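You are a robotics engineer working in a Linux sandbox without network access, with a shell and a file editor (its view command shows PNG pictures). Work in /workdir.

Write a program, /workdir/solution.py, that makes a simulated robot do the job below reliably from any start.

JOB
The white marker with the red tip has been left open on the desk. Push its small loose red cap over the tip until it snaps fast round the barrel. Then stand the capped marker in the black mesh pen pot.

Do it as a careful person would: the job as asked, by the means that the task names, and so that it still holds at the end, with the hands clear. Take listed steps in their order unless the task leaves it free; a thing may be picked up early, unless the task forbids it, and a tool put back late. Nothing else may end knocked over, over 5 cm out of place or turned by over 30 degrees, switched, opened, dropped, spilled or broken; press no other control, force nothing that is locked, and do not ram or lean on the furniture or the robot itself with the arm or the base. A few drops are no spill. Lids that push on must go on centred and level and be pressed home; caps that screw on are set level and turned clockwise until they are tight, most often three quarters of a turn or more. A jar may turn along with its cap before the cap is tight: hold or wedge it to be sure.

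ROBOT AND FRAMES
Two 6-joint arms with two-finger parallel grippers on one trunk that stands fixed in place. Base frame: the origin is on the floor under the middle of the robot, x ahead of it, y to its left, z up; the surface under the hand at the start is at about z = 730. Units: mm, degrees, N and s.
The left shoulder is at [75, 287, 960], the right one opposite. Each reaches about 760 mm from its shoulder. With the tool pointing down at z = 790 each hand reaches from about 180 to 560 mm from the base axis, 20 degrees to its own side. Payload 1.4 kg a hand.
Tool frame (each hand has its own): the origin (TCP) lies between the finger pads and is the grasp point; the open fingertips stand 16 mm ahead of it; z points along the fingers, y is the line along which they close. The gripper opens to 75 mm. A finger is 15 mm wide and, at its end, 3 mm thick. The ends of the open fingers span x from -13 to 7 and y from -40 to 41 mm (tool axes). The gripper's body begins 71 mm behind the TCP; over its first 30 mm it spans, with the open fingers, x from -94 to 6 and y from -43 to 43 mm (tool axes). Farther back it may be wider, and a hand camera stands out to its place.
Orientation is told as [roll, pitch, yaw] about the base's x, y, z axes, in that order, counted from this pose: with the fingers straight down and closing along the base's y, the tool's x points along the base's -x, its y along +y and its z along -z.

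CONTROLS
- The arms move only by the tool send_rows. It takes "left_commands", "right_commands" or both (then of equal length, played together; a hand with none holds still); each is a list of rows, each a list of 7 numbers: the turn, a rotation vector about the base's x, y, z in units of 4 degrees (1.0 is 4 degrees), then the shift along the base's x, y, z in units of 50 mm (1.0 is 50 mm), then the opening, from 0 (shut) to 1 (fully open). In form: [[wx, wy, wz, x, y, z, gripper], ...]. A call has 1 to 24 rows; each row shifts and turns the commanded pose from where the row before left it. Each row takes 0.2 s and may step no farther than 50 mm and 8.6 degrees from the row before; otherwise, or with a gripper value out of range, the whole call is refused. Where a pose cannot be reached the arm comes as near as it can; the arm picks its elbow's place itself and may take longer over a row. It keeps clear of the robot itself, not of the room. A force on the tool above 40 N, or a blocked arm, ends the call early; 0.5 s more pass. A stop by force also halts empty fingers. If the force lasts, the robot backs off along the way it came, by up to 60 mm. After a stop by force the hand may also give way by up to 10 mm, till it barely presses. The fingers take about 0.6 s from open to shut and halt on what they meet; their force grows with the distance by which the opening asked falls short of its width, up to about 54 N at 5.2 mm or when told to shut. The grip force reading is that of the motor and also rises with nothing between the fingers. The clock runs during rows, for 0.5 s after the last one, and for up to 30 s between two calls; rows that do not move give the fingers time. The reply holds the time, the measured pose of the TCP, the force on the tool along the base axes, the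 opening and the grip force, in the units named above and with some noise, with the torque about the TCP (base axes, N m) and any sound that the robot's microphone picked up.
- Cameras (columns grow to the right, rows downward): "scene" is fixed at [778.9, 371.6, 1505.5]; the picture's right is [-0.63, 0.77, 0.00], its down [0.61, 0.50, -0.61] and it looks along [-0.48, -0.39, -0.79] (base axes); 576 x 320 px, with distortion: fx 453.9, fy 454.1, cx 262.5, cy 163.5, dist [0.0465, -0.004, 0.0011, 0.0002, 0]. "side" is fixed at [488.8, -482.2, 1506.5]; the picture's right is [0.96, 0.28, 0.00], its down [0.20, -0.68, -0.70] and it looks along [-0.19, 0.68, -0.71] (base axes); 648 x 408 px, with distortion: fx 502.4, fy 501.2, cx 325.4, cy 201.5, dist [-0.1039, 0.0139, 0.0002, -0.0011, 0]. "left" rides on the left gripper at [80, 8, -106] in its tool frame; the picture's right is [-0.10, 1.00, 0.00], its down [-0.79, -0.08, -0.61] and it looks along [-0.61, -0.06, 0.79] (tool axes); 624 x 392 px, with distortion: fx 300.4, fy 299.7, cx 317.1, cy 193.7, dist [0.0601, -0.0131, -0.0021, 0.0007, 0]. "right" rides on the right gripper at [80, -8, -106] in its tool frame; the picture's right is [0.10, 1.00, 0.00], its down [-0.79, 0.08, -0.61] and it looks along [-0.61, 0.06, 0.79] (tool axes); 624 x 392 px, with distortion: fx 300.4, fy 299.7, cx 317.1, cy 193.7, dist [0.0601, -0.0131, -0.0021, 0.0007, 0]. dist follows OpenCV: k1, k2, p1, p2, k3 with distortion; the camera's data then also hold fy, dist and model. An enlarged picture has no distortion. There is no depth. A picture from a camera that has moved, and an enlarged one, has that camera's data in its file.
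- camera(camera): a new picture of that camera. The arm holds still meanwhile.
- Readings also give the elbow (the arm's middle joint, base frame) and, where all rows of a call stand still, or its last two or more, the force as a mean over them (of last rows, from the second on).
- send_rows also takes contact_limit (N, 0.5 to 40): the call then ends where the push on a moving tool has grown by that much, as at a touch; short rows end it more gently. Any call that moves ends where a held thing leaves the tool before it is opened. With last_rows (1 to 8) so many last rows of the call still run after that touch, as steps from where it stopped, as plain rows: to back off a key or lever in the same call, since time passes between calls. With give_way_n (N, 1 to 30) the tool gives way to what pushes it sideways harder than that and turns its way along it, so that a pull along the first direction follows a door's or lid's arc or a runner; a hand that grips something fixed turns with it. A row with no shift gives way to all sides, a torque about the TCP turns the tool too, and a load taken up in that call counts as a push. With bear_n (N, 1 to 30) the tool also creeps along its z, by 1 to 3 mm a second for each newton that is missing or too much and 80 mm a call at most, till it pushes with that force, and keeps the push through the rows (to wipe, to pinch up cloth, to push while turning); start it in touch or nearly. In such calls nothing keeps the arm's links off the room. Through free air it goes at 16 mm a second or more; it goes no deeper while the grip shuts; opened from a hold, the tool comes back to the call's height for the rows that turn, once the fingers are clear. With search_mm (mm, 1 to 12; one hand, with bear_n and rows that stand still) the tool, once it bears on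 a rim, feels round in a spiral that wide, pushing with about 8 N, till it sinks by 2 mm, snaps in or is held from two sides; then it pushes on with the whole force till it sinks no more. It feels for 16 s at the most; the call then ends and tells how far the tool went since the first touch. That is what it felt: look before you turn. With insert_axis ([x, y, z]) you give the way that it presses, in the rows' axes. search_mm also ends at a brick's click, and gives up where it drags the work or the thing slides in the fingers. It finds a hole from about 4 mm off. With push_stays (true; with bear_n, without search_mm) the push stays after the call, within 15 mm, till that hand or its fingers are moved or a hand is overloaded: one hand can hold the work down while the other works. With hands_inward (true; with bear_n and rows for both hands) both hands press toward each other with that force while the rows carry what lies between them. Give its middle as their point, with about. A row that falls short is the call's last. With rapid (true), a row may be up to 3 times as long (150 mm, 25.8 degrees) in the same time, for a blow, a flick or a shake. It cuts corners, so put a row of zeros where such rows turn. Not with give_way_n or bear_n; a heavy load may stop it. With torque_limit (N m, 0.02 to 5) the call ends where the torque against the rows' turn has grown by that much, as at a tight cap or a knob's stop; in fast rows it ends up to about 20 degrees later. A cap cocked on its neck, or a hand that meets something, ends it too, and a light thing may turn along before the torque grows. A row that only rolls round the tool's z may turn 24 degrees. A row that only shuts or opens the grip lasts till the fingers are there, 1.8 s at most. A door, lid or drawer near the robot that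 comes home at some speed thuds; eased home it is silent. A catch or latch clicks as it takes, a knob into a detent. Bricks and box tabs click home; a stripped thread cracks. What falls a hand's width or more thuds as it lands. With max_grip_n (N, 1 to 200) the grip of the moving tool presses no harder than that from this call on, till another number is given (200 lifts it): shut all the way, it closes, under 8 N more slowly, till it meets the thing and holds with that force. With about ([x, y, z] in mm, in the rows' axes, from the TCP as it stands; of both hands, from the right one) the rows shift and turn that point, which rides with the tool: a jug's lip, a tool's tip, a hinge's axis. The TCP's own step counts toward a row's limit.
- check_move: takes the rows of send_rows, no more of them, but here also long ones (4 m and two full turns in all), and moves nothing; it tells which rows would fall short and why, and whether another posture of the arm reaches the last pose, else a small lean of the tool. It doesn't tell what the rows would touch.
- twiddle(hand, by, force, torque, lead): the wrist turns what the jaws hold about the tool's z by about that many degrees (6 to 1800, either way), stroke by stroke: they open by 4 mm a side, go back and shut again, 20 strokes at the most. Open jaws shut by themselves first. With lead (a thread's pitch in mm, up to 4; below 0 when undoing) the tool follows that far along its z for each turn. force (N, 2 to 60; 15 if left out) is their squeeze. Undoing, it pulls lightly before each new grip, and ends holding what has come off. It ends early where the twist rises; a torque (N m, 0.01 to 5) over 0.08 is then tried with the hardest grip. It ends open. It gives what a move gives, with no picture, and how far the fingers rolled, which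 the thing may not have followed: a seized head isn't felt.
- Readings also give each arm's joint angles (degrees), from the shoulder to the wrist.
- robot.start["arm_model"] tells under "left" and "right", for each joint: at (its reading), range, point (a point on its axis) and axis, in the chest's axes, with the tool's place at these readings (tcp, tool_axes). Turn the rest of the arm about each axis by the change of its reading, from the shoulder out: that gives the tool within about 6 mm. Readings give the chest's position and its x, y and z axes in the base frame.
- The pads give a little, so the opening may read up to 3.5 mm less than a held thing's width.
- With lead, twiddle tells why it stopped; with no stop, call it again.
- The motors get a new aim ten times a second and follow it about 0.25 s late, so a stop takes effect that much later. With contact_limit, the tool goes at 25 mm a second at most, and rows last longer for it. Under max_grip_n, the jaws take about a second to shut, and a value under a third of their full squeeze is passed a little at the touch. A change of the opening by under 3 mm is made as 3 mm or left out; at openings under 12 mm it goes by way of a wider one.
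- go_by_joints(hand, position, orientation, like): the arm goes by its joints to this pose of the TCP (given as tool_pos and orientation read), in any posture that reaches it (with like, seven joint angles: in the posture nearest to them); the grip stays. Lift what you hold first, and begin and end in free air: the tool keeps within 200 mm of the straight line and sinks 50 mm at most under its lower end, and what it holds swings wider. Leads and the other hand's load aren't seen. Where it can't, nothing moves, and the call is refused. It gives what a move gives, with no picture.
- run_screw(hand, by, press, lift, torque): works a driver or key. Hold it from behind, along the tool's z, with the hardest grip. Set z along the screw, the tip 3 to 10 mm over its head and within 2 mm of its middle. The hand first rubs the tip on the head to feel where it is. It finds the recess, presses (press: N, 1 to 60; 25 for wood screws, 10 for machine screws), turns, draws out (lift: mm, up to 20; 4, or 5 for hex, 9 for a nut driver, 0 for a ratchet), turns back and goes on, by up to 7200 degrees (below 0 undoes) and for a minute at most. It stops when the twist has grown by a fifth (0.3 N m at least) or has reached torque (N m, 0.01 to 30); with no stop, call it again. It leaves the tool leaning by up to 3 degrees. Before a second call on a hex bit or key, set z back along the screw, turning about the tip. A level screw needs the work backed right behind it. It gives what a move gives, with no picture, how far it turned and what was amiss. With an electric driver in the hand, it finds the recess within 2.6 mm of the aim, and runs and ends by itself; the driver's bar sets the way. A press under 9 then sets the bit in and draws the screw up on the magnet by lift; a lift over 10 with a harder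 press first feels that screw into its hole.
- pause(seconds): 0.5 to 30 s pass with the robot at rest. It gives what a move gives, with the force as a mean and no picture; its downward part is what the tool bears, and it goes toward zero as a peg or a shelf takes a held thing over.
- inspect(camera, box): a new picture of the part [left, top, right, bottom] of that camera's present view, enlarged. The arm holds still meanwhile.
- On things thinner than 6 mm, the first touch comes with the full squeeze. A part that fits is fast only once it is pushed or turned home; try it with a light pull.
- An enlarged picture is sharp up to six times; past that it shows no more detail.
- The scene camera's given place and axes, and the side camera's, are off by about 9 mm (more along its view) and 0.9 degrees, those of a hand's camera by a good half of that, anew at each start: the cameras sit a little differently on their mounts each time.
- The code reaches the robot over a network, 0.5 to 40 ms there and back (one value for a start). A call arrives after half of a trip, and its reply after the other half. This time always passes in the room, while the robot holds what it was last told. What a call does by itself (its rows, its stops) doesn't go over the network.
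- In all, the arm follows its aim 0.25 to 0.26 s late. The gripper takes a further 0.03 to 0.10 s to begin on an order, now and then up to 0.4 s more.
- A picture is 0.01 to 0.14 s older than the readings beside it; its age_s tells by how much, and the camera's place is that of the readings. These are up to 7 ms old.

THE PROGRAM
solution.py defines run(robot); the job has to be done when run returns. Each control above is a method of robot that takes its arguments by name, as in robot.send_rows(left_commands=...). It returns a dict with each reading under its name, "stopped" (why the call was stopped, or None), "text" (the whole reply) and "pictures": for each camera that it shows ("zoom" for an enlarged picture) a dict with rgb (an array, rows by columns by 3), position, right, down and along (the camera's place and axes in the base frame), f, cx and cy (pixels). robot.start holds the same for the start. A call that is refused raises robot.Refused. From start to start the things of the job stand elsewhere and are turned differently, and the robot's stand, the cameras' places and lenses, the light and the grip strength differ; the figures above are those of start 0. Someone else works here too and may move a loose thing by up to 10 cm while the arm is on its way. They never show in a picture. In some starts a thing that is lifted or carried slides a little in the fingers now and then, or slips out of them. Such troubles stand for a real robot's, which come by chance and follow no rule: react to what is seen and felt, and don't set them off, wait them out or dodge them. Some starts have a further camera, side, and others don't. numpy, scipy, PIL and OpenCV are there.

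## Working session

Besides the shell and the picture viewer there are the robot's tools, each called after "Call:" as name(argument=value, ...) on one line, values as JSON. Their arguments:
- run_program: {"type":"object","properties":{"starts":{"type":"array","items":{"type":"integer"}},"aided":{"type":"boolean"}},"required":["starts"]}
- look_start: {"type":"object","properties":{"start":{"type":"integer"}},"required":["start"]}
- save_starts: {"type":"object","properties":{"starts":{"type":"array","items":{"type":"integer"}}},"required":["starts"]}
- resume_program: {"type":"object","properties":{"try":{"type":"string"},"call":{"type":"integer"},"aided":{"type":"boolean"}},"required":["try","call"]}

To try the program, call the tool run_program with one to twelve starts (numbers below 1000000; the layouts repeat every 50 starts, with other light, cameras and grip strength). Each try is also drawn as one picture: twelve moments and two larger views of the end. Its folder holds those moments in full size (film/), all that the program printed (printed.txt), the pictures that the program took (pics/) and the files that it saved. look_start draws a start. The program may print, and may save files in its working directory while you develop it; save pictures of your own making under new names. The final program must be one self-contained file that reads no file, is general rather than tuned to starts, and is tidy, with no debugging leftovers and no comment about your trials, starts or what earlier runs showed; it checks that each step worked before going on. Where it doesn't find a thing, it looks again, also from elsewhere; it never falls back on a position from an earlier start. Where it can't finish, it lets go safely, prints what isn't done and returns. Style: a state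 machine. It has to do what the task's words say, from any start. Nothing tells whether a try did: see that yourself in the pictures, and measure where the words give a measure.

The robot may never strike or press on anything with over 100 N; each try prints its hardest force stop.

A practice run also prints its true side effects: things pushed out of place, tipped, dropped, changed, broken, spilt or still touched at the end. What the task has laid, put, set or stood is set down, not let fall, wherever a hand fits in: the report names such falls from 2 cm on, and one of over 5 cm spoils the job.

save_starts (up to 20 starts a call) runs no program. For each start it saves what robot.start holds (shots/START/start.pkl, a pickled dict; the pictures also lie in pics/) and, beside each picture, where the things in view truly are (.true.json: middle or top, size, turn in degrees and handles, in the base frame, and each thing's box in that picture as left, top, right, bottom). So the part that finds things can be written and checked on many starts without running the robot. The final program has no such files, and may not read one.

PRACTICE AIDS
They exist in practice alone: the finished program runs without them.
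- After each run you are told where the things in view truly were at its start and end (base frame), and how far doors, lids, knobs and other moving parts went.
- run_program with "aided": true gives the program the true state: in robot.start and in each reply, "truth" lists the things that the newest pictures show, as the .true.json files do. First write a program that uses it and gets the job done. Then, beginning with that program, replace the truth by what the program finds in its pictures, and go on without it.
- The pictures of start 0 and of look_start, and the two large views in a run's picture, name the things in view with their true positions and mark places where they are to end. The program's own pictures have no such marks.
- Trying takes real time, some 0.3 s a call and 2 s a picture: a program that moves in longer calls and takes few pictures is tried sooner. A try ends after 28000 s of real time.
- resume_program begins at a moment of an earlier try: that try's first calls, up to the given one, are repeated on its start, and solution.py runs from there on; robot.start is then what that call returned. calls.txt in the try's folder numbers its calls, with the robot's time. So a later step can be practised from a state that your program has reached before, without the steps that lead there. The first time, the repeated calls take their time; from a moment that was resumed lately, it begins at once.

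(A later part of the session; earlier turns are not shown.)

View /workdir/viz/m.png

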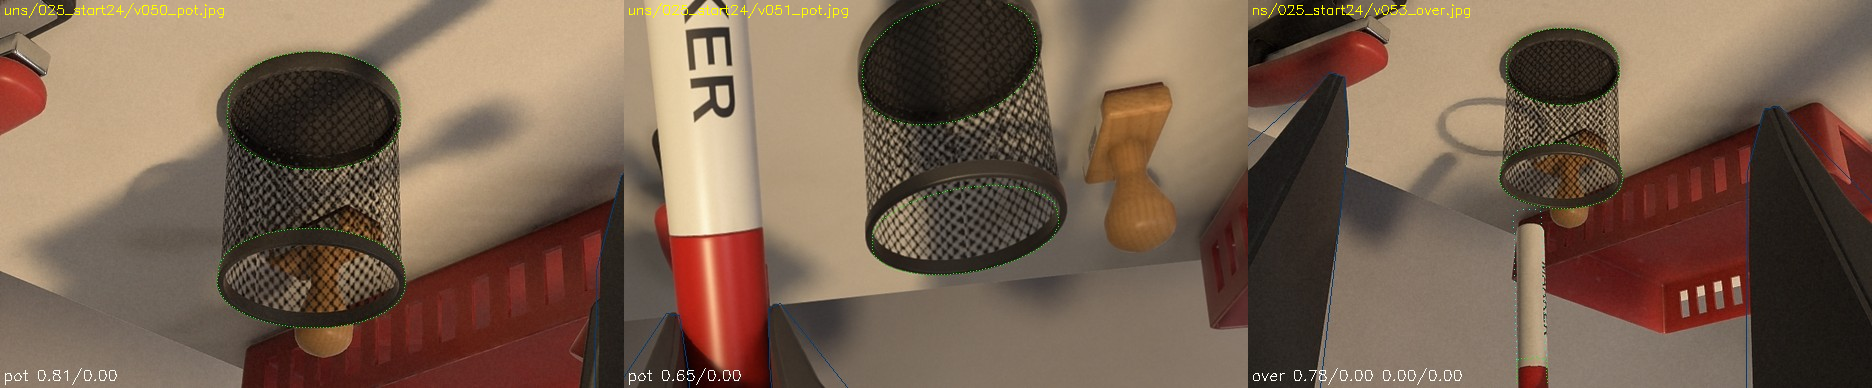

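```bash
cd /workdir && wc -l src/*.py && cat src/a_geo.py src/b_vis.py
```

```text
  201 src/a_geo.py
  401 src/b_vis.py
  317 src/c_arm.py
  180 src/d_plan.py
  148 src/e_scout.py
  343 src/f_job.py
   28 src/z_dbg.py
 1618 total
"""Cap the open marker and stand it in the mesh pen pot.

The right hand takes the cap and the left hand the marker.  Both hand cameras
guide the cap onto the tip.  The left hand then lays the capped marker down,
takes it again by the cap and, watched by the right hand's camera, stands it in
the pot.  The arms' readings are only roughly true, so every fine move is made
from a fresh picture, relative to the fingers or to the other part.

Units are mm, degrees and N.  A pose is a 4 x 4 matrix in the base frame.
"""
import contextlib
import copy
import itertools
import math
from dataclasses import dataclass

import cv2
import numpy as np
from scipy.ndimage import map_coordinates
from scipy.spatial.transform import Rotation
import pickle, time  #dbg

X_AXIS, Y_AXIS, UP = np.eye(3)
DESK = 730.0                      # height of the desk top
CLEAR = DESK + 116.0              # hands and loads cross the desk above this
WORK_AREA = ((150.0, 900.0), (-500.0, 560.0))


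# ---------------------------------------------------------------- geometry

def unit(v):
    return np.asarray(v, float) / np.linalg.norm(v)


def turn(vector):
    """The rotation matrix of a rotation vector in degrees."""
    return cv2.Rodrigues(np.radians(np.asarray(vector, float)))[0]


def turn_of(matrix):
    return Rotation.from_matrix(matrix).as_rotvec(degrees=True)


def angle_about(axis, a, b):
    """The turn about the axis that brings a over b."""
    return math.degrees(math.atan2(np.linalg.det([axis, a, b]), a @ b - (a @ axis) * (b @ axis)))


def angle_between(a, b):
    return math.degrees(math.acos(np.clip(unit(a) @ unit(b), -1, 1)))


def across(v, axis):
    """The part of v that is square to the axis."""
    return v - axis * (v @ axis)


def heading(azimuth, elevation=0.0):
    a, e = math.radians(azimuth), math.radians(elevation)
    return np.array([math.cos(a) * math.cos(e), math.sin(a) * math.cos(e), math.sin(e)])


def frame(z, y):
    """Axes with the given z, and with y as near as possible to the given one."""
    z = unit(z)
    y = unit(across(np.asarray(y, float), z))
    return np.column_stack([np.cross(y, z), y, z])


def pose(position, axes):
    result = np.eye(4)
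    result[:3, :3], result[:3, 3] = axes, position
    return result


def place(by, points):
    return np.asarray(points, float) @ by[:3, :3].T + by[:3, 3]


def inverse(t):
    return pose(-t[:3, :3].T @ t[:3, 3], t[:3, :3].T)


def shifted(t, shift):
    return pose(t[:3, 3] + shift, t[:3, :3])


def swing(pivot, rotation, shift=0.0):
    """The motion that turns about a pivot and then shifts."""
    return pose(pivot - rotation @ pivot + shift, rotation)


def between(a, b, share):
    """The pose a share of the way from a to b."""
    return swing(a[:3, 3], turn(turn_of(b[:3, :3] @ a[:3, :3].T) * share), (b - a)[:3, 3] * share) @ a


def distance(a, b):
    return float(np.linalg.norm(a[:3, 3] - b[:3, 3]))


def twist(a, b):
    return float(np.linalg.norm(turn_of(a[:3, :3] @ b[:3, :3].T)))


# ------------------------------------------------------------------ shapes

RED, WHITE, BLACK = "red", "white", "black"


def rings(*profile):
    """Points on a solid of revolution about z, from (z, radius) pairs."""
    a = np.linspace(0, 2 * np.pi, 48, endpoint=False)
    return np.vstack([np.column_stack([r * np.cos(a), r * np.sin(a), z + 0 * a]) for z, r in profile])


@dataclass(frozen=True, eq=False)
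class Shape:
    """A thing as convex parts (points, colour), and the middle of its striking colour."""
    name: str
    parts: tuple
    middle: tuple

    def points(self, colour=None):
        return np.vstack([p for p, c in self.parts if colour in (None, c)])


# The marker's origin is its shoulder and the cap's is its mouth, with z towards
# the tip and the closed end, so the two frames coincide when the cap is home.
RADIUS, BARREL_LENGTH, TIP_LENGTH, CAP_LENGTH = 9.05, 94.3, 32.7, 40.0
BARREL = (rings((0, RADIUS), (-BARREL_LENGTH, RADIUS)), WHITE)
NECK = (rings((0, 6.15), (14, 6.15), (22.8, 2.9)), RED)
NIB = (rings((22.8, 2.1), (28, 2.1), (TIP_LENGTH, 0.9)), RED)
SLEEVE = (rings((0, 9.1), (CAP_LENGTH - 0.3, 9.1), (CAP_LENGTH, 8.8)), RED)
CLIP = (np.array(list(itertools.product((8, 12.1), (-2, 2), (9, 37.8)))), RED)
MARKER = Shape("marker", (NECK, NIB, BARREL), (0, 0, 12))
CAP = Shape("cap", (SLEEVE, CLIP), (0, 0, 20))
CAPPED = Shape("capped marker", (SLEEVE, CLIP, BARREL), (0, 0, 20))

# The pot's origin is the middle of its foot; of its mesh wall only the two solid bands have an outline.
POT_RADIUS, POT_HEIGHT, POT_FLOOR = 40.5, 97.0, 4.0
FOOT = (rings((1, POT_RADIUS), (9, POT_RADIUS)), BLACK)
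RIM = (rings((POT_HEIGHT - 4.5, POT_RADIUS), (POT_HEIGHT, POT_RADIUS)), BLACK)
POT = Shape("pen pot", (FOOT, RIM), (0, 0, POT_HEIGHT / 2))

# A finger's outline as its hand's camera sees it: tool x, distance out from the pad, tool z.
FINGER = np.array([[7.5, 24.1, -54.2], [6.3, 7.65, -11.7], [5.7, 3.1, 16.6],
                   [4.8, 0.5, 16.6], [-7.7, 0.1, 14.1], [-41.3, 1.55, -26.4]])

PAD = np.array([-1.0, 0.0, 7.0])  # where the pads meet a round thing, in the tool frame

# Balls (tool x, y, z, radius) that cover a hand behind its fingertips, camera included.
HAND_BALLS = np.array([[-8, 0, -18, 20], [-22, 0, -48, 34], [-18, 26, -85, 27], [-18, -26, -85, 27],
                       [-70, 26, -85, 27], [-70, -26, -85, 27], [-44, 0, -125, 38], [-44, 0, -175, 48],
                       [20, 0, -130, 14], [50, 0, -125, 14], [88, 0, -116, 26]], float)
LINK_RADIUS = 45.0


def finger_outline(gap, side):
    return np.column_stack([FINGER[:, 0], side * (gap / 2 + FINGER[:, 1]), FINGER[:, 2]])


@dataclass
class Body:
    """A shape at a pose, with how far (mm, degrees) that pose may be off."""
    shape: Shape
    pose: np.ndarray
    slack: tuple = (15.0, 4.0)
    fit: float = 0.0              # share of its coloured outline that lay on edges
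    barrel_fit: float = 0.0       # the same for the white barrel

    @property
    def axis(self):
        return self.pose[:3, 2]

    @property
    def middle(self):
        return place(self.pose, self.shape.middle)

    @property
    def centre(self):
        along = self.shape.points()[:, 2]
        return self.at((along.min() + along.max()) / 2)

    @property
    def standing(self):
        return abs(self.axis[2]) > 0.7

    def at(self, z):
        return place(self.pose, (0, 0, z))

    def moved(self, motion, slack=None):
        return Body(self.shape, motion @ self.pose, slack or self.slack)

    def shifted(self, shift, slack=None):
        return self.moved(pose(shift, np.eye(3)), slack)

    def rolled(self, angle):
        return self.moved(swing(self.middle, turn(self.axis * angle)))


# ------------------------------------------------------------------ vision

def camera_pose(picture):
    axes = np.column_stack([picture["right"], picture["down"], picture["along"]])
    return pose(picture["position"], Rotation.from_matrix(axes).as_matrix())


def sample(image, pixels):
    return map_coordinates(image, [pixels[..., 1], pixels[..., 0]], order=1, mode="nearest")


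def depth_inside(polygon, pixels):
    """How many pixels inside a convex polygon each point lies."""
    edge = np.roll(polygon, -1, 0) - polygon
    normal = np.column_stack([edge[:, 1], -edge[:, 0]])
    normal /= np.linalg.norm(normal, axis=1)[:, None] + 1e-12
    return -(pixels @ normal.T - (polygon * normal).sum(1)).max(1)


class View:
    """A picture, freed of distortion and colour cast, with the pose of its camera."""

    def __init__(self, picture, camera):
        self.picture, self.camera = picture, camera
        self.f = float(picture["f"])
        self.centre = np.array([picture["cx"], picture["cy"]], float)
        self.fingers = []         # outlines of fingers in the picture
        rgb = np.ascontiguousarray(picture["rgb"][..., :3])
        self.height, self.width = rgb.shape[:2]
        if "dist" in picture:
            plain = np.array([[self.f, 0, self.centre[0]], [0, self.f, self.centre[1]], [0, 0, 1]])
            lens = plain.copy()
            lens[1, 1] = picture.get("fy", self.f)
            maps = cv2.initUndistortRectifyMap(lens, np.asarray(picture["dist"], float), None, plain,
                                               (self.width, self.height), cv2.CV_32FC1)
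            rgb = cv2.remap(rgb, *maps, cv2.INTER_CUBIC, borderMode=cv2.BORDER_REPLICATE)
        self.raw = rgb  #dbg
        rgb = cv2.GaussianBlur(rgb.astype(np.float32), (0, 0), 0.7)
        pixels = rgb[::4, ::4].reshape(-1, 3)
        white = np.median(pixels[pixels.sum(1) >= np.median(pixels.sum(1))], 0) + 1
        self.rgb = rgb * (white.mean() / white)
        self.redness = np.log((self.rgb[..., 0] + 8) / (self.rgb[..., 1:].max(2) + 8))
        self.light = np.log(self.rgb.mean(2) + 20)

    def seen_from(self, camera):
        """The same picture with another camera pose."""
        view = copy.copy(self)
        view.camera, view.fingers = camera, list(self.fingers)
        return view

    @property
    def eye(self):
        return self.camera[:3, 3]

    def depth(self, points):
        return (points - self.eye) @ self.camera[:3, 2]

    def pixels(self, points):
        local = (points - self.eye) @ self.camera[:3, :3]
        return local[..., :2] / np.maximum(local[..., 2:], 1.0) * self.f + self.centre

    def ray(self, pixel):
        return unit(self.camera[:3, :3] @ np.append((pixel - self.centre) / self.f, 1.0))

    def shows(self, pixels, border=3):
        u, v = pixels[..., 0], pixels[..., 1]
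        return (u > border) & (u < self.width - 1 - border) & (v > border) & (v < self.height - 1 - border)

    def hull(self, points):
        """The points that make up the outline of a convex part, and their pixels."""
        pixels = self.pixels(points)
        order = cv2.convexHull(pixels.astype(np.float32), returnPoints=False)[:, 0]
        return points[order], pixels[order]

    def mask_fingers(self, tool, gap):
        """Leave out what the fingers of a hand may cover."""
        for side in (-1, 1):
            root = [[7, side * gap / 2, -60], [-70, side * gap / 2, -60]]
            self.fingers.append(self.hull(place(tool, np.vstack([finger_outline(gap, side), root])))[1])

    def hidden(self, pixels, margin=3):
        """Which pixels are off the picture or on fingers."""
        hidden = ~self.shows(pixels)
        for polygon in self.fingers:
            hidden |= depth_inside(polygon, pixels) > -margin
        return hidden

    def motion_terms(self, points, pixels, normals, pivot):
        """How edge points move along their normals per mm of shift and degree of turn."""
        planes = np.column_stack([normals, -((pixels - self.centre) / self.f * normals).sum(1)])
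        shift = planes @ self.camera[:3, :3].T * (self.f / self.depth(points))[:, None]
        return np.column_stack([shift, np.radians(np.cross(points - pivot, shift))])


def outline(view, body, others=()):
    """Visible points of a body's outline: places, pixels, outward normals and kinds.

    A kind is 1 where red ends outwards, -1 where it begins, 2 where black ends, else 0.
    """
    hulls = [view.hull(place(body.pose, points)) + (colour,) for points, colour in body.shape.parts]
    barrel_in_front = (view.eye - body.pose[:3, 3]) @ body.axis < 0
    covers = [view.hull(place(o.pose, p))[1] for o in others for p, c in o.shape.parts if c == RED]
    found = []
    for corners, polygon, colour in hulls:
        edge = np.roll(polygon, -1, 0) - polygon
        length = np.linalg.norm(edge, axis=1) + 1e-9
        run = np.append(0, np.cumsum(length))
        step = max(run[-1] / 400, 6.0 if colour == WHITE else 3.0)
        along = np.arange(step / 2, run[-1], step)
        k = np.searchsorted(run, along) - 1
        after = (k + 1) % len(polygon)
        share = (along - run[k]) / length[k]
        depth = view.depth(corners)
        true_share = share * depth[k] / (share * depth[k] + (1 - share) * depth[after])
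        points = corners[k] + (corners[after] - corners[k]) * true_share[:, None]
        pixels = polygon[k] + edge[k] * share[:, None]
        normals = np.column_stack([edge[k, 1], -edge[k, 0]]) / length[k, None]
        kinds = np.full(len(k), {RED: 1, WHITE: 0, BLACK: 2}[colour])
        keep = ~view.hidden(pixels)
        for _, other, other_colour in hulls:
            if other is polygon or colour == BLACK or (colour, other_colour, barrel_in_front) == (RED, WHITE, False):
                continue
            inside = depth_inside(other, pixels) > -0.5
            if (colour, other_colour, barrel_in_front) == (WHITE, RED, True):
                kinds[inside] = -1
            else:
                keep &= ~inside
        for cover in covers:
            keep &= depth_inside(cover, pixels) < -3
        found.append((points[keep], pixels[keep], normals[keep], kinds[keep]))
    return [np.concatenate(column) for column in zip(*found)]


def find_edges(view, pixels, normals, kinds, reach):
    """Offset along each normal, and strength, of the best edge of the wanted kind."""
    steps = np.arange(-reach - 1.5, reach + 1.6, 0.5)
    probe = pixels[:, None] + normals[:, None] * steps[None, :, None]
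    redness = np.clip(sample(view.redness, probe), 0, 0.55)
    rgb = np.stack([sample(view.rgb[..., c], probe) for c in range(3)], -1)
    level = rgb.mean(2)
    change = np.linalg.norm(rgb[:, 4:-2] - rgb[:, 2:-4], axis=2) / (level[:, 3:-3] + 40)
    kinds, steps = kinds[:, None], steps[3:-3]
    fall = np.where(kinds == 2, 0.5 * np.log((level[:, 6:] + 20) / (level[:, :-6] + 20)),
                    (redness[:, :-6] - redness[:, 6:]) * kinds)
    score = np.where(kinds == 0, 0.5 * np.minimum(change, 0.3) + 0.02 * change,
                     np.sqrt(np.maximum(fall, 0) * change))
    best = np.argmax(score * (1 - 0.3 * (steps / reach) ** 2), 1)
    rows = np.arange(len(best))
    weight = np.maximum(change - 0.6 * change[rows, best][:, None], 0)
    weight *= np.abs(steps - steps[best][:, None]) <= 1.5
    return weight @ steps / (weight.sum(1) + 1e-9), score[rows, best]


def robust_step(terms, offsets, weights, slack, pull, reach):
    """Least-squares motion onto the edges, with outliers damped and a pull towards the prior."""
    prior = np.diag(4.0 / slack ** 2)
    step = np.zeros(len(slack))
    for sweep in range(6):
        scale = max(0.4, reach / (2 + sweep))
        weighted = terms.T * (weights / (1 + ((offsets - terms @ step) / scale) ** 2))
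        step = np.linalg.solve(weighted @ terms + prior, weighted @ offsets + prior @ pull)
    return step


def track(views, bodies, reaches=(20, 14, 10, 8, 6, 4, 3, 2, 2)):
    """Move the bodies onto their edges in the views; any view but the first may move as well."""
    pivot = bodies[0].middle
    slack = np.repeat(np.ravel([b.slack for b in bodies] + [(8.0, 3.0)] * (len(views) - 1)), 3)
    total = np.zeros(len(slack))
    for reach in reaches:
        columns = []
        for (v, view), (b, body) in itertools.product(enumerate(views), enumerate(bodies)):
            points, pixels, normals, kinds = outline(view, body, [o for o in bodies if o is not body])
            offsets, strength = find_edges(view, pixels, normals, kinds, reach)
            terms = np.zeros((len(points), len(slack)))
            terms[:, 6 * b:6 * b + 6] = view.motion_terms(points, pixels, normals, body.middle)
            if v:
                first = 6 * (len(bodies) + v - 1)
                terms[:, first:first + 6] = -view.motion_terms(points, pixels, normals, pivot)
            columns.append((terms, offsets, strength, kinds, np.full(len(points), v), np.full(len(points), b)))
        terms, offsets, strength, kinds, in_view, of_body = (np.concatenate(c) for c in zip(*columns))
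        weights = np.clip((strength - 0.015) / 0.04, 0, 1) * np.where(kinds == 0, 0.4 * (reach <= 4), 1)
        step = robust_step(terms, offsets, weights, slack, -total, reach)
        total += step
        for body, part in zip(bodies, step.reshape(-1, 6)):
            body.pose = swing(body.middle, turn(part[3:]), part[:3]) @ body.pose
        for view, part in zip(views[1:], step.reshape(-1, 6)[len(bodies):]):
            view.camera = swing(pivot, turn(part[3:]), part[:3]) @ view.camera
    on_edge = (np.abs(offsets - terms @ step) < 1.0) & (strength > np.where(kinds == 0, 0.025, 0.04))

    def share(chosen):
        return on_edge[chosen].sum() / max(chosen.sum(), 24)

    for b, body in enumerate(bodies):
        body.fit = min(share((of_body == b) & (in_view == v) & (kinds != 0)) for v in range(len(views)))
        body.barrel_fit = share((of_body == b) & (kinds == 0))


def slide(view, body, reach):
    """Swing a body about the camera, by up to reach mm, onto the best red patch; gives the match."""
    size = view.f / max(view.depth(body.middle), 50.0)
    scale = min(1.0, 1.6 / size)
    polygons = [view.hull(place(body.pose, p))[1] * scale for p, c in body.shape.parts if c == RED]
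    low, high = np.floor(np.vstack(polygons).min(0)) - 5, np.ceil(np.vstack(polygons).max(0)) + 5
    room = int(reach * size * scale) + 1
    if (high - low).max() > 400:
        return -1.0
    inside = np.zeros((high - low).astype(int)[::-1], np.uint8)
    for polygon in polygons:
        cv2.fillConvexPoly(inside, np.rint((polygon - low) * 16).astype(np.int32), 1, shift=4)
    around = cv2.dilate(inside, np.ones((7, 7))) - inside
    kernel = (inside / inside.sum() - around / around.sum()).astype(np.float32)
    red = cv2.GaussianBlur(np.clip(view.redness / 0.4, 0, 1), (0, 0), 0.4 / scale)
    window = cv2.warpAffine(red, np.array([[scale, 0, room - low[0]], [0, scale, room - low[1]]]),
                            (kernel.shape[1] + 2 * room, kernel.shape[0] + 2 * room))
    match = cv2.matchTemplate(window, kernel, cv2.TM_CCORR)
    match -= 0.05 * (np.hypot(*(np.indices(match.shape) - room)) / room) ** 2
    _, score, _, best = cv2.minMaxLoc(match)
    pixel = view.pixels(body.middle)
    rotation = np.cross(view.ray(pixel), view.ray(pixel + (np.array(best) - room) / scale))
    body.pose = swing(view.eye, turn(np.degrees(rotation))) @ body.pose
    return score


def with_best_clip(view, body):
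    """The cap turned about its axis so that the clip suits the picture best, and no farther than that."""
    def score(candidate):
        _, pixels, normals, kinds = outline(view, candidate)
        offsets, strength = find_edges(view, pixels, normals, kinds, 3)
        good = (strength > 0.04) & (np.abs(offsets) < 1.5)
        return (np.where(good, 0.3, -1.0) * (kinds != 0)).sum()

    turned = {a: body.rolled(a) for a in range(-180, 180, 10)}
    return turned[max(turned, key=lambda a: score(turned[a]) - abs(a) / 60)]


def settle_on(view, body):
    """Fit a roughly placed body to one view; a cap's clip may be on any side of it."""
    if body.shape is MARKER:
        track([view], [body])
        return body
    turned = {a: body.rolled(a) for a in range(-180, 180, 45)}
    for candidate in turned.values():
        track([view], [candidate], (12, 10, 8, 6, 4, 3, 2))
    body = with_best_clip(view, turned[max(turned, key=lambda a: turned[a].fit - abs(a) / 4000)])
    track([view], [body], (6, 4, 3, 2, 2))
    return body


def settle_pot(view, pot):
    """Fit a roughly placed pot to one view, trying several distances from the camera."""
    candidates = [pot.shifted(unit(pot.at(POT_HEIGHT) - view.eye) * error) for error in (0, -25, 25, -50, 50)]
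    for candidate in candidates:
        track([view], [candidate], (45, 35, 25, 18, 12, 8, 6))
        track([view], [candidate], (12, 8, 6, 4, 3, 2, 2))
    return max(candidates, key=lambda candidate: candidate.fit)


def settle_held(view, held, tool):
    """Fit a held body to its hand's view; it may have slid, or swivelled about the pads."""
    def merit(angle):
        return fitted[angle].fit + 0.3 * fitted[angle].barrel_fit - abs(angle) / 400

    still = held.shifted(0.0)
    track([view], [still], (6, 4, 3, 2, 2))
    if still.fit > 0.85:
        return still
    fitted = {angle: held.moved(swing(place(tool, PAD), turn(tool[:3, 1] * angle)), (5.0, 6.0))
              for angle in range(-84, 85, 12)}
    for body in fitted.values():
        slide(view, body, 14)
        track([view], [body], (12, 10, 8, 6, 4, 3, 2, 2))
    moved = settle_on(view, fitted[max(fitted, key=merit)])
    return moved if moved.fit > still.fit + 0.12 else still


def barrel_match(view, marker):
    """How well a view shows a plain strip between two edges where a marker's barrel would be."""
    side = unit(np.cross(marker.axis, marker.centre - view.eye))
    lanes = np.outer([-RADIUS - 1.5, -RADIUS + 1.5, RADIUS - 1.5, RADIUS + 1.5], side)
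    pixels = view.pixels(np.linspace(marker.at(-82), marker.at(-12), 24)[:, None] + lanes)
    colour = np.log(np.stack([sample(view.rgb[..., c], pixels) for c in range(3)], -1) + 20)
    inner, outer = colour[:, 1:3], colour[:, ::3]
    edged = np.clip(np.linalg.norm(outer - inner, axis=2) / 0.2, 0, 1)
    plain = np.clip(1.3 - np.linalg.norm(inner - np.median(inner, 0), axis=2) / 0.3, 0, 1)
    return math.sqrt((edged * plain * (sample(view.redness, pixels[:, 1:3]) < 0.25)).mean(0).prod())


def red_spots(view):
    """Places on the desk where the view shows a red patch about as big as the cap or the tip."""
    count, labels, stats, centres = cv2.connectedComponentsWithStats((view.redness > 0.25).astype(np.uint8))
    spots = []
    for k in range(1, count):
        ray = view.ray(centres[k])
        if stats[k, 4] < 8 or ray[2] > -0.3 or view.redness[labels == k].max() < 0.45:
            continue
        spot = view.eye + ray * (DESK + 14 - view.eye[2]) / ray[2]
        size = view.depth(spot) / view.f
        within = all(low < c < high for c, (low, high) in zip(spot, WORK_AREA))
        if within and 50 < stats[k, 4] * size ** 2 < 2000 and stats[k, 2:4].max() * size < 85:
            spots.append(spot)
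    return spots


def pot_spots(view, level):
    """Places at a level where the view shows a thin dark ring over a dark disc, as (match, foot)."""
    cell = 2.5
    grid = np.stack(np.meshgrid(*(np.arange(*span, cell) for span in WORK_AREA), indexing="ij"), -1)

    def layer(height):
        points = np.dstack([grid, np.full(grid.shape[:2], level + height)]).reshape(-1, 3)
        pixels = view.pixels(points)
        light = np.where(view.hidden(pixels, 0), np.nan, sample(view.light, pixels))
        return np.pad(light.reshape(grid.shape[:2]), 24, constant_values=np.nan)

    def ring(light, radius, azimuth):
        i, j = np.rint(heading(azimuth)[:2] * radius / cell).astype(int) + 24
        return light[i:i + grid.shape[0], j:j + grid.shape[1]]

    rim, foot = layer(POT_HEIGHT - 2), layer(3)
    match = np.zeros(grid.shape[:2])
    for a in range(0, 360, 10):
        line = np.minimum(ring(rim, 37.5, a), ring(rim, 40, a))
        thin = np.minimum(ring(rim, 47, a), ring(rim, 30, a)) - line
        match += np.nan_to_num(np.clip(thin / 0.15, -0.3, 1), nan=0.1) / 54
        solid = ring(foot, 52, a) - np.maximum(ring(foot, 28, a), ring(foot, 10, a))
        match += np.nan_to_num(np.clip(solid / 0.3, -1, 1), nan=0.3) / 108
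    peaks = np.argwhere((match == cv2.dilate(match, np.ones((31, 31)))) & (match > 0.35))
    return [(match[i, j], np.append(grid[i, j], level)) for i, j in peaks]


def resting_ways(shape, spot):
    """The ways in which a shape can rest on the desk at a spot."""
    ways = [(frame(heading(a), UP), RADIUS) for a in range(0, 180 if shape is CAP else 360, 12)]
    if shape is CAP:
        ways += [(turn(UP * a), CAP_LENGTH / 2) for a in range(0, 360, 90)]
    return [(Body(shape, pose(spot - axes @ shape.middle, axes), (15.0, 3.0)), DESK + height)
            for axes, height in ways]


def guesses(view, shape, spot, reach):
    """Resting poses of a shape near a spot, as (match, body), the best first."""
    found = []
    for body, height in resting_ways(shape, spot):
        ray = body.middle - view.eye
        body.pose = shifted(body.pose, ray * (height - body.middle[2]) / ray[2])
        found.append((slide(view, body, reach), body))
    return sorted(found, key=lambda entry: -entry[0])


def recognise(view, shape, spot, reach=20.0):
    """The shape resting near the spot in an enlarged view, or None."""
    ranked = [body for match, body in guesses(view, shape, spot, reach) if match > 0.3]
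    tried = []
    for body in ranked:
        if len(tried) < 4 and all(angle_between(body.axis, other.axis) > 20 for other in tried):
            tried.append(body)
    fitted = [(guess.moved(np.eye(4)), settle_on(view, guess)) for guess in tried]
    fitted = [body for guess, body in fitted
              if abs(angle_between(body.axis, UP) - angle_between(guess.axis, UP)) < 12
              and abs(view.depth(body.middle) / view.depth(guess.middle) - 1) < 0.18]
    best = max(fitted, key=lambda body: body.fit + 0.5 * body.barrel_fit * (shape is CAPPED), default=None)
    note("recognise", shape.name, spot.round(), [f"{b.fit:.2f}/{b.barrel_fit:.2f}" for b in fitted], best and best.axis.round(2))  #dbg
    return best if best and best.fit > 0.65 else None


def camera_in_hand(view, gap):
    """The pose of a hand's camera in its tool frame, found from the open fingers, and the fit.

    The view's own camera pose is the nominal one, in the tool frame.
    """
    points, tangents = [], []
    for side in (-1, 1):
        corners = finger_outline(gap, side)
        for a, b, count in zip(corners, corners[1:], (14, 10, 4, 4, 14)):
            points.append(a + (b - a) * np.linspace(0.15, 0.85, count)[:, None])
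            tangents.append(np.tile(unit(b - a) * side, (count, 1)))
    points = np.vstack(points)
    along = view.pixels(points + 0.1 * np.vstack(tangents)) - view.pixels(points)
    normals = np.column_stack([-along[:, 1], along[:, 0]]) / np.linalg.norm(along, axis=1)[:, None]

    down, right = np.gradient(cv2.GaussianBlur(view.light, (0, 0), 1.5))
    shifts = np.array(list(itertools.product(range(-13, 14), range(-13, 14), range(-24, 25, 2))), float)
    shifts = shifts @ view.camera[:3, :3].T
    pixels = np.rint(view.pixels(points + shifts[:, None])).astype(int)
    u, v = pixels[..., 0].clip(0, view.width - 1), pixels[..., 1].clip(0, view.height - 1)
    rise = right[v, u] * normals[:, 0] + down[v, u] * normals[:, 1]
    match = np.sqrt(np.clip(np.maximum(rise, -0.3 * rise), 0, 0.15)).mean(1)
    view.camera = shifted(view.camera, -shifts[match.argmax()])

    slack, total = np.array([30.0] * 3 + [1.5] * 3), np.zeros(6)
    for reach in (4, 3, 2, 2):
        pixels = view.pixels(points)
        offsets, strength = find_edges(view, pixels, normals, np.full(len(points), 2), reach)
        terms = -view.motion_terms(points, pixels, normals, view.eye)
        step = robust_step(terms, offsets, np.clip(strength / 0.05, 0, 1), slack, -total, reach)
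        total += step
        view.camera = swing(view.eye, turn(step[3:]), step[:3]) @ view.camera
    return view.camera, float(np.mean((np.abs(offsets - terms @ step) < 0.7) & (strength > 0.02)))
```

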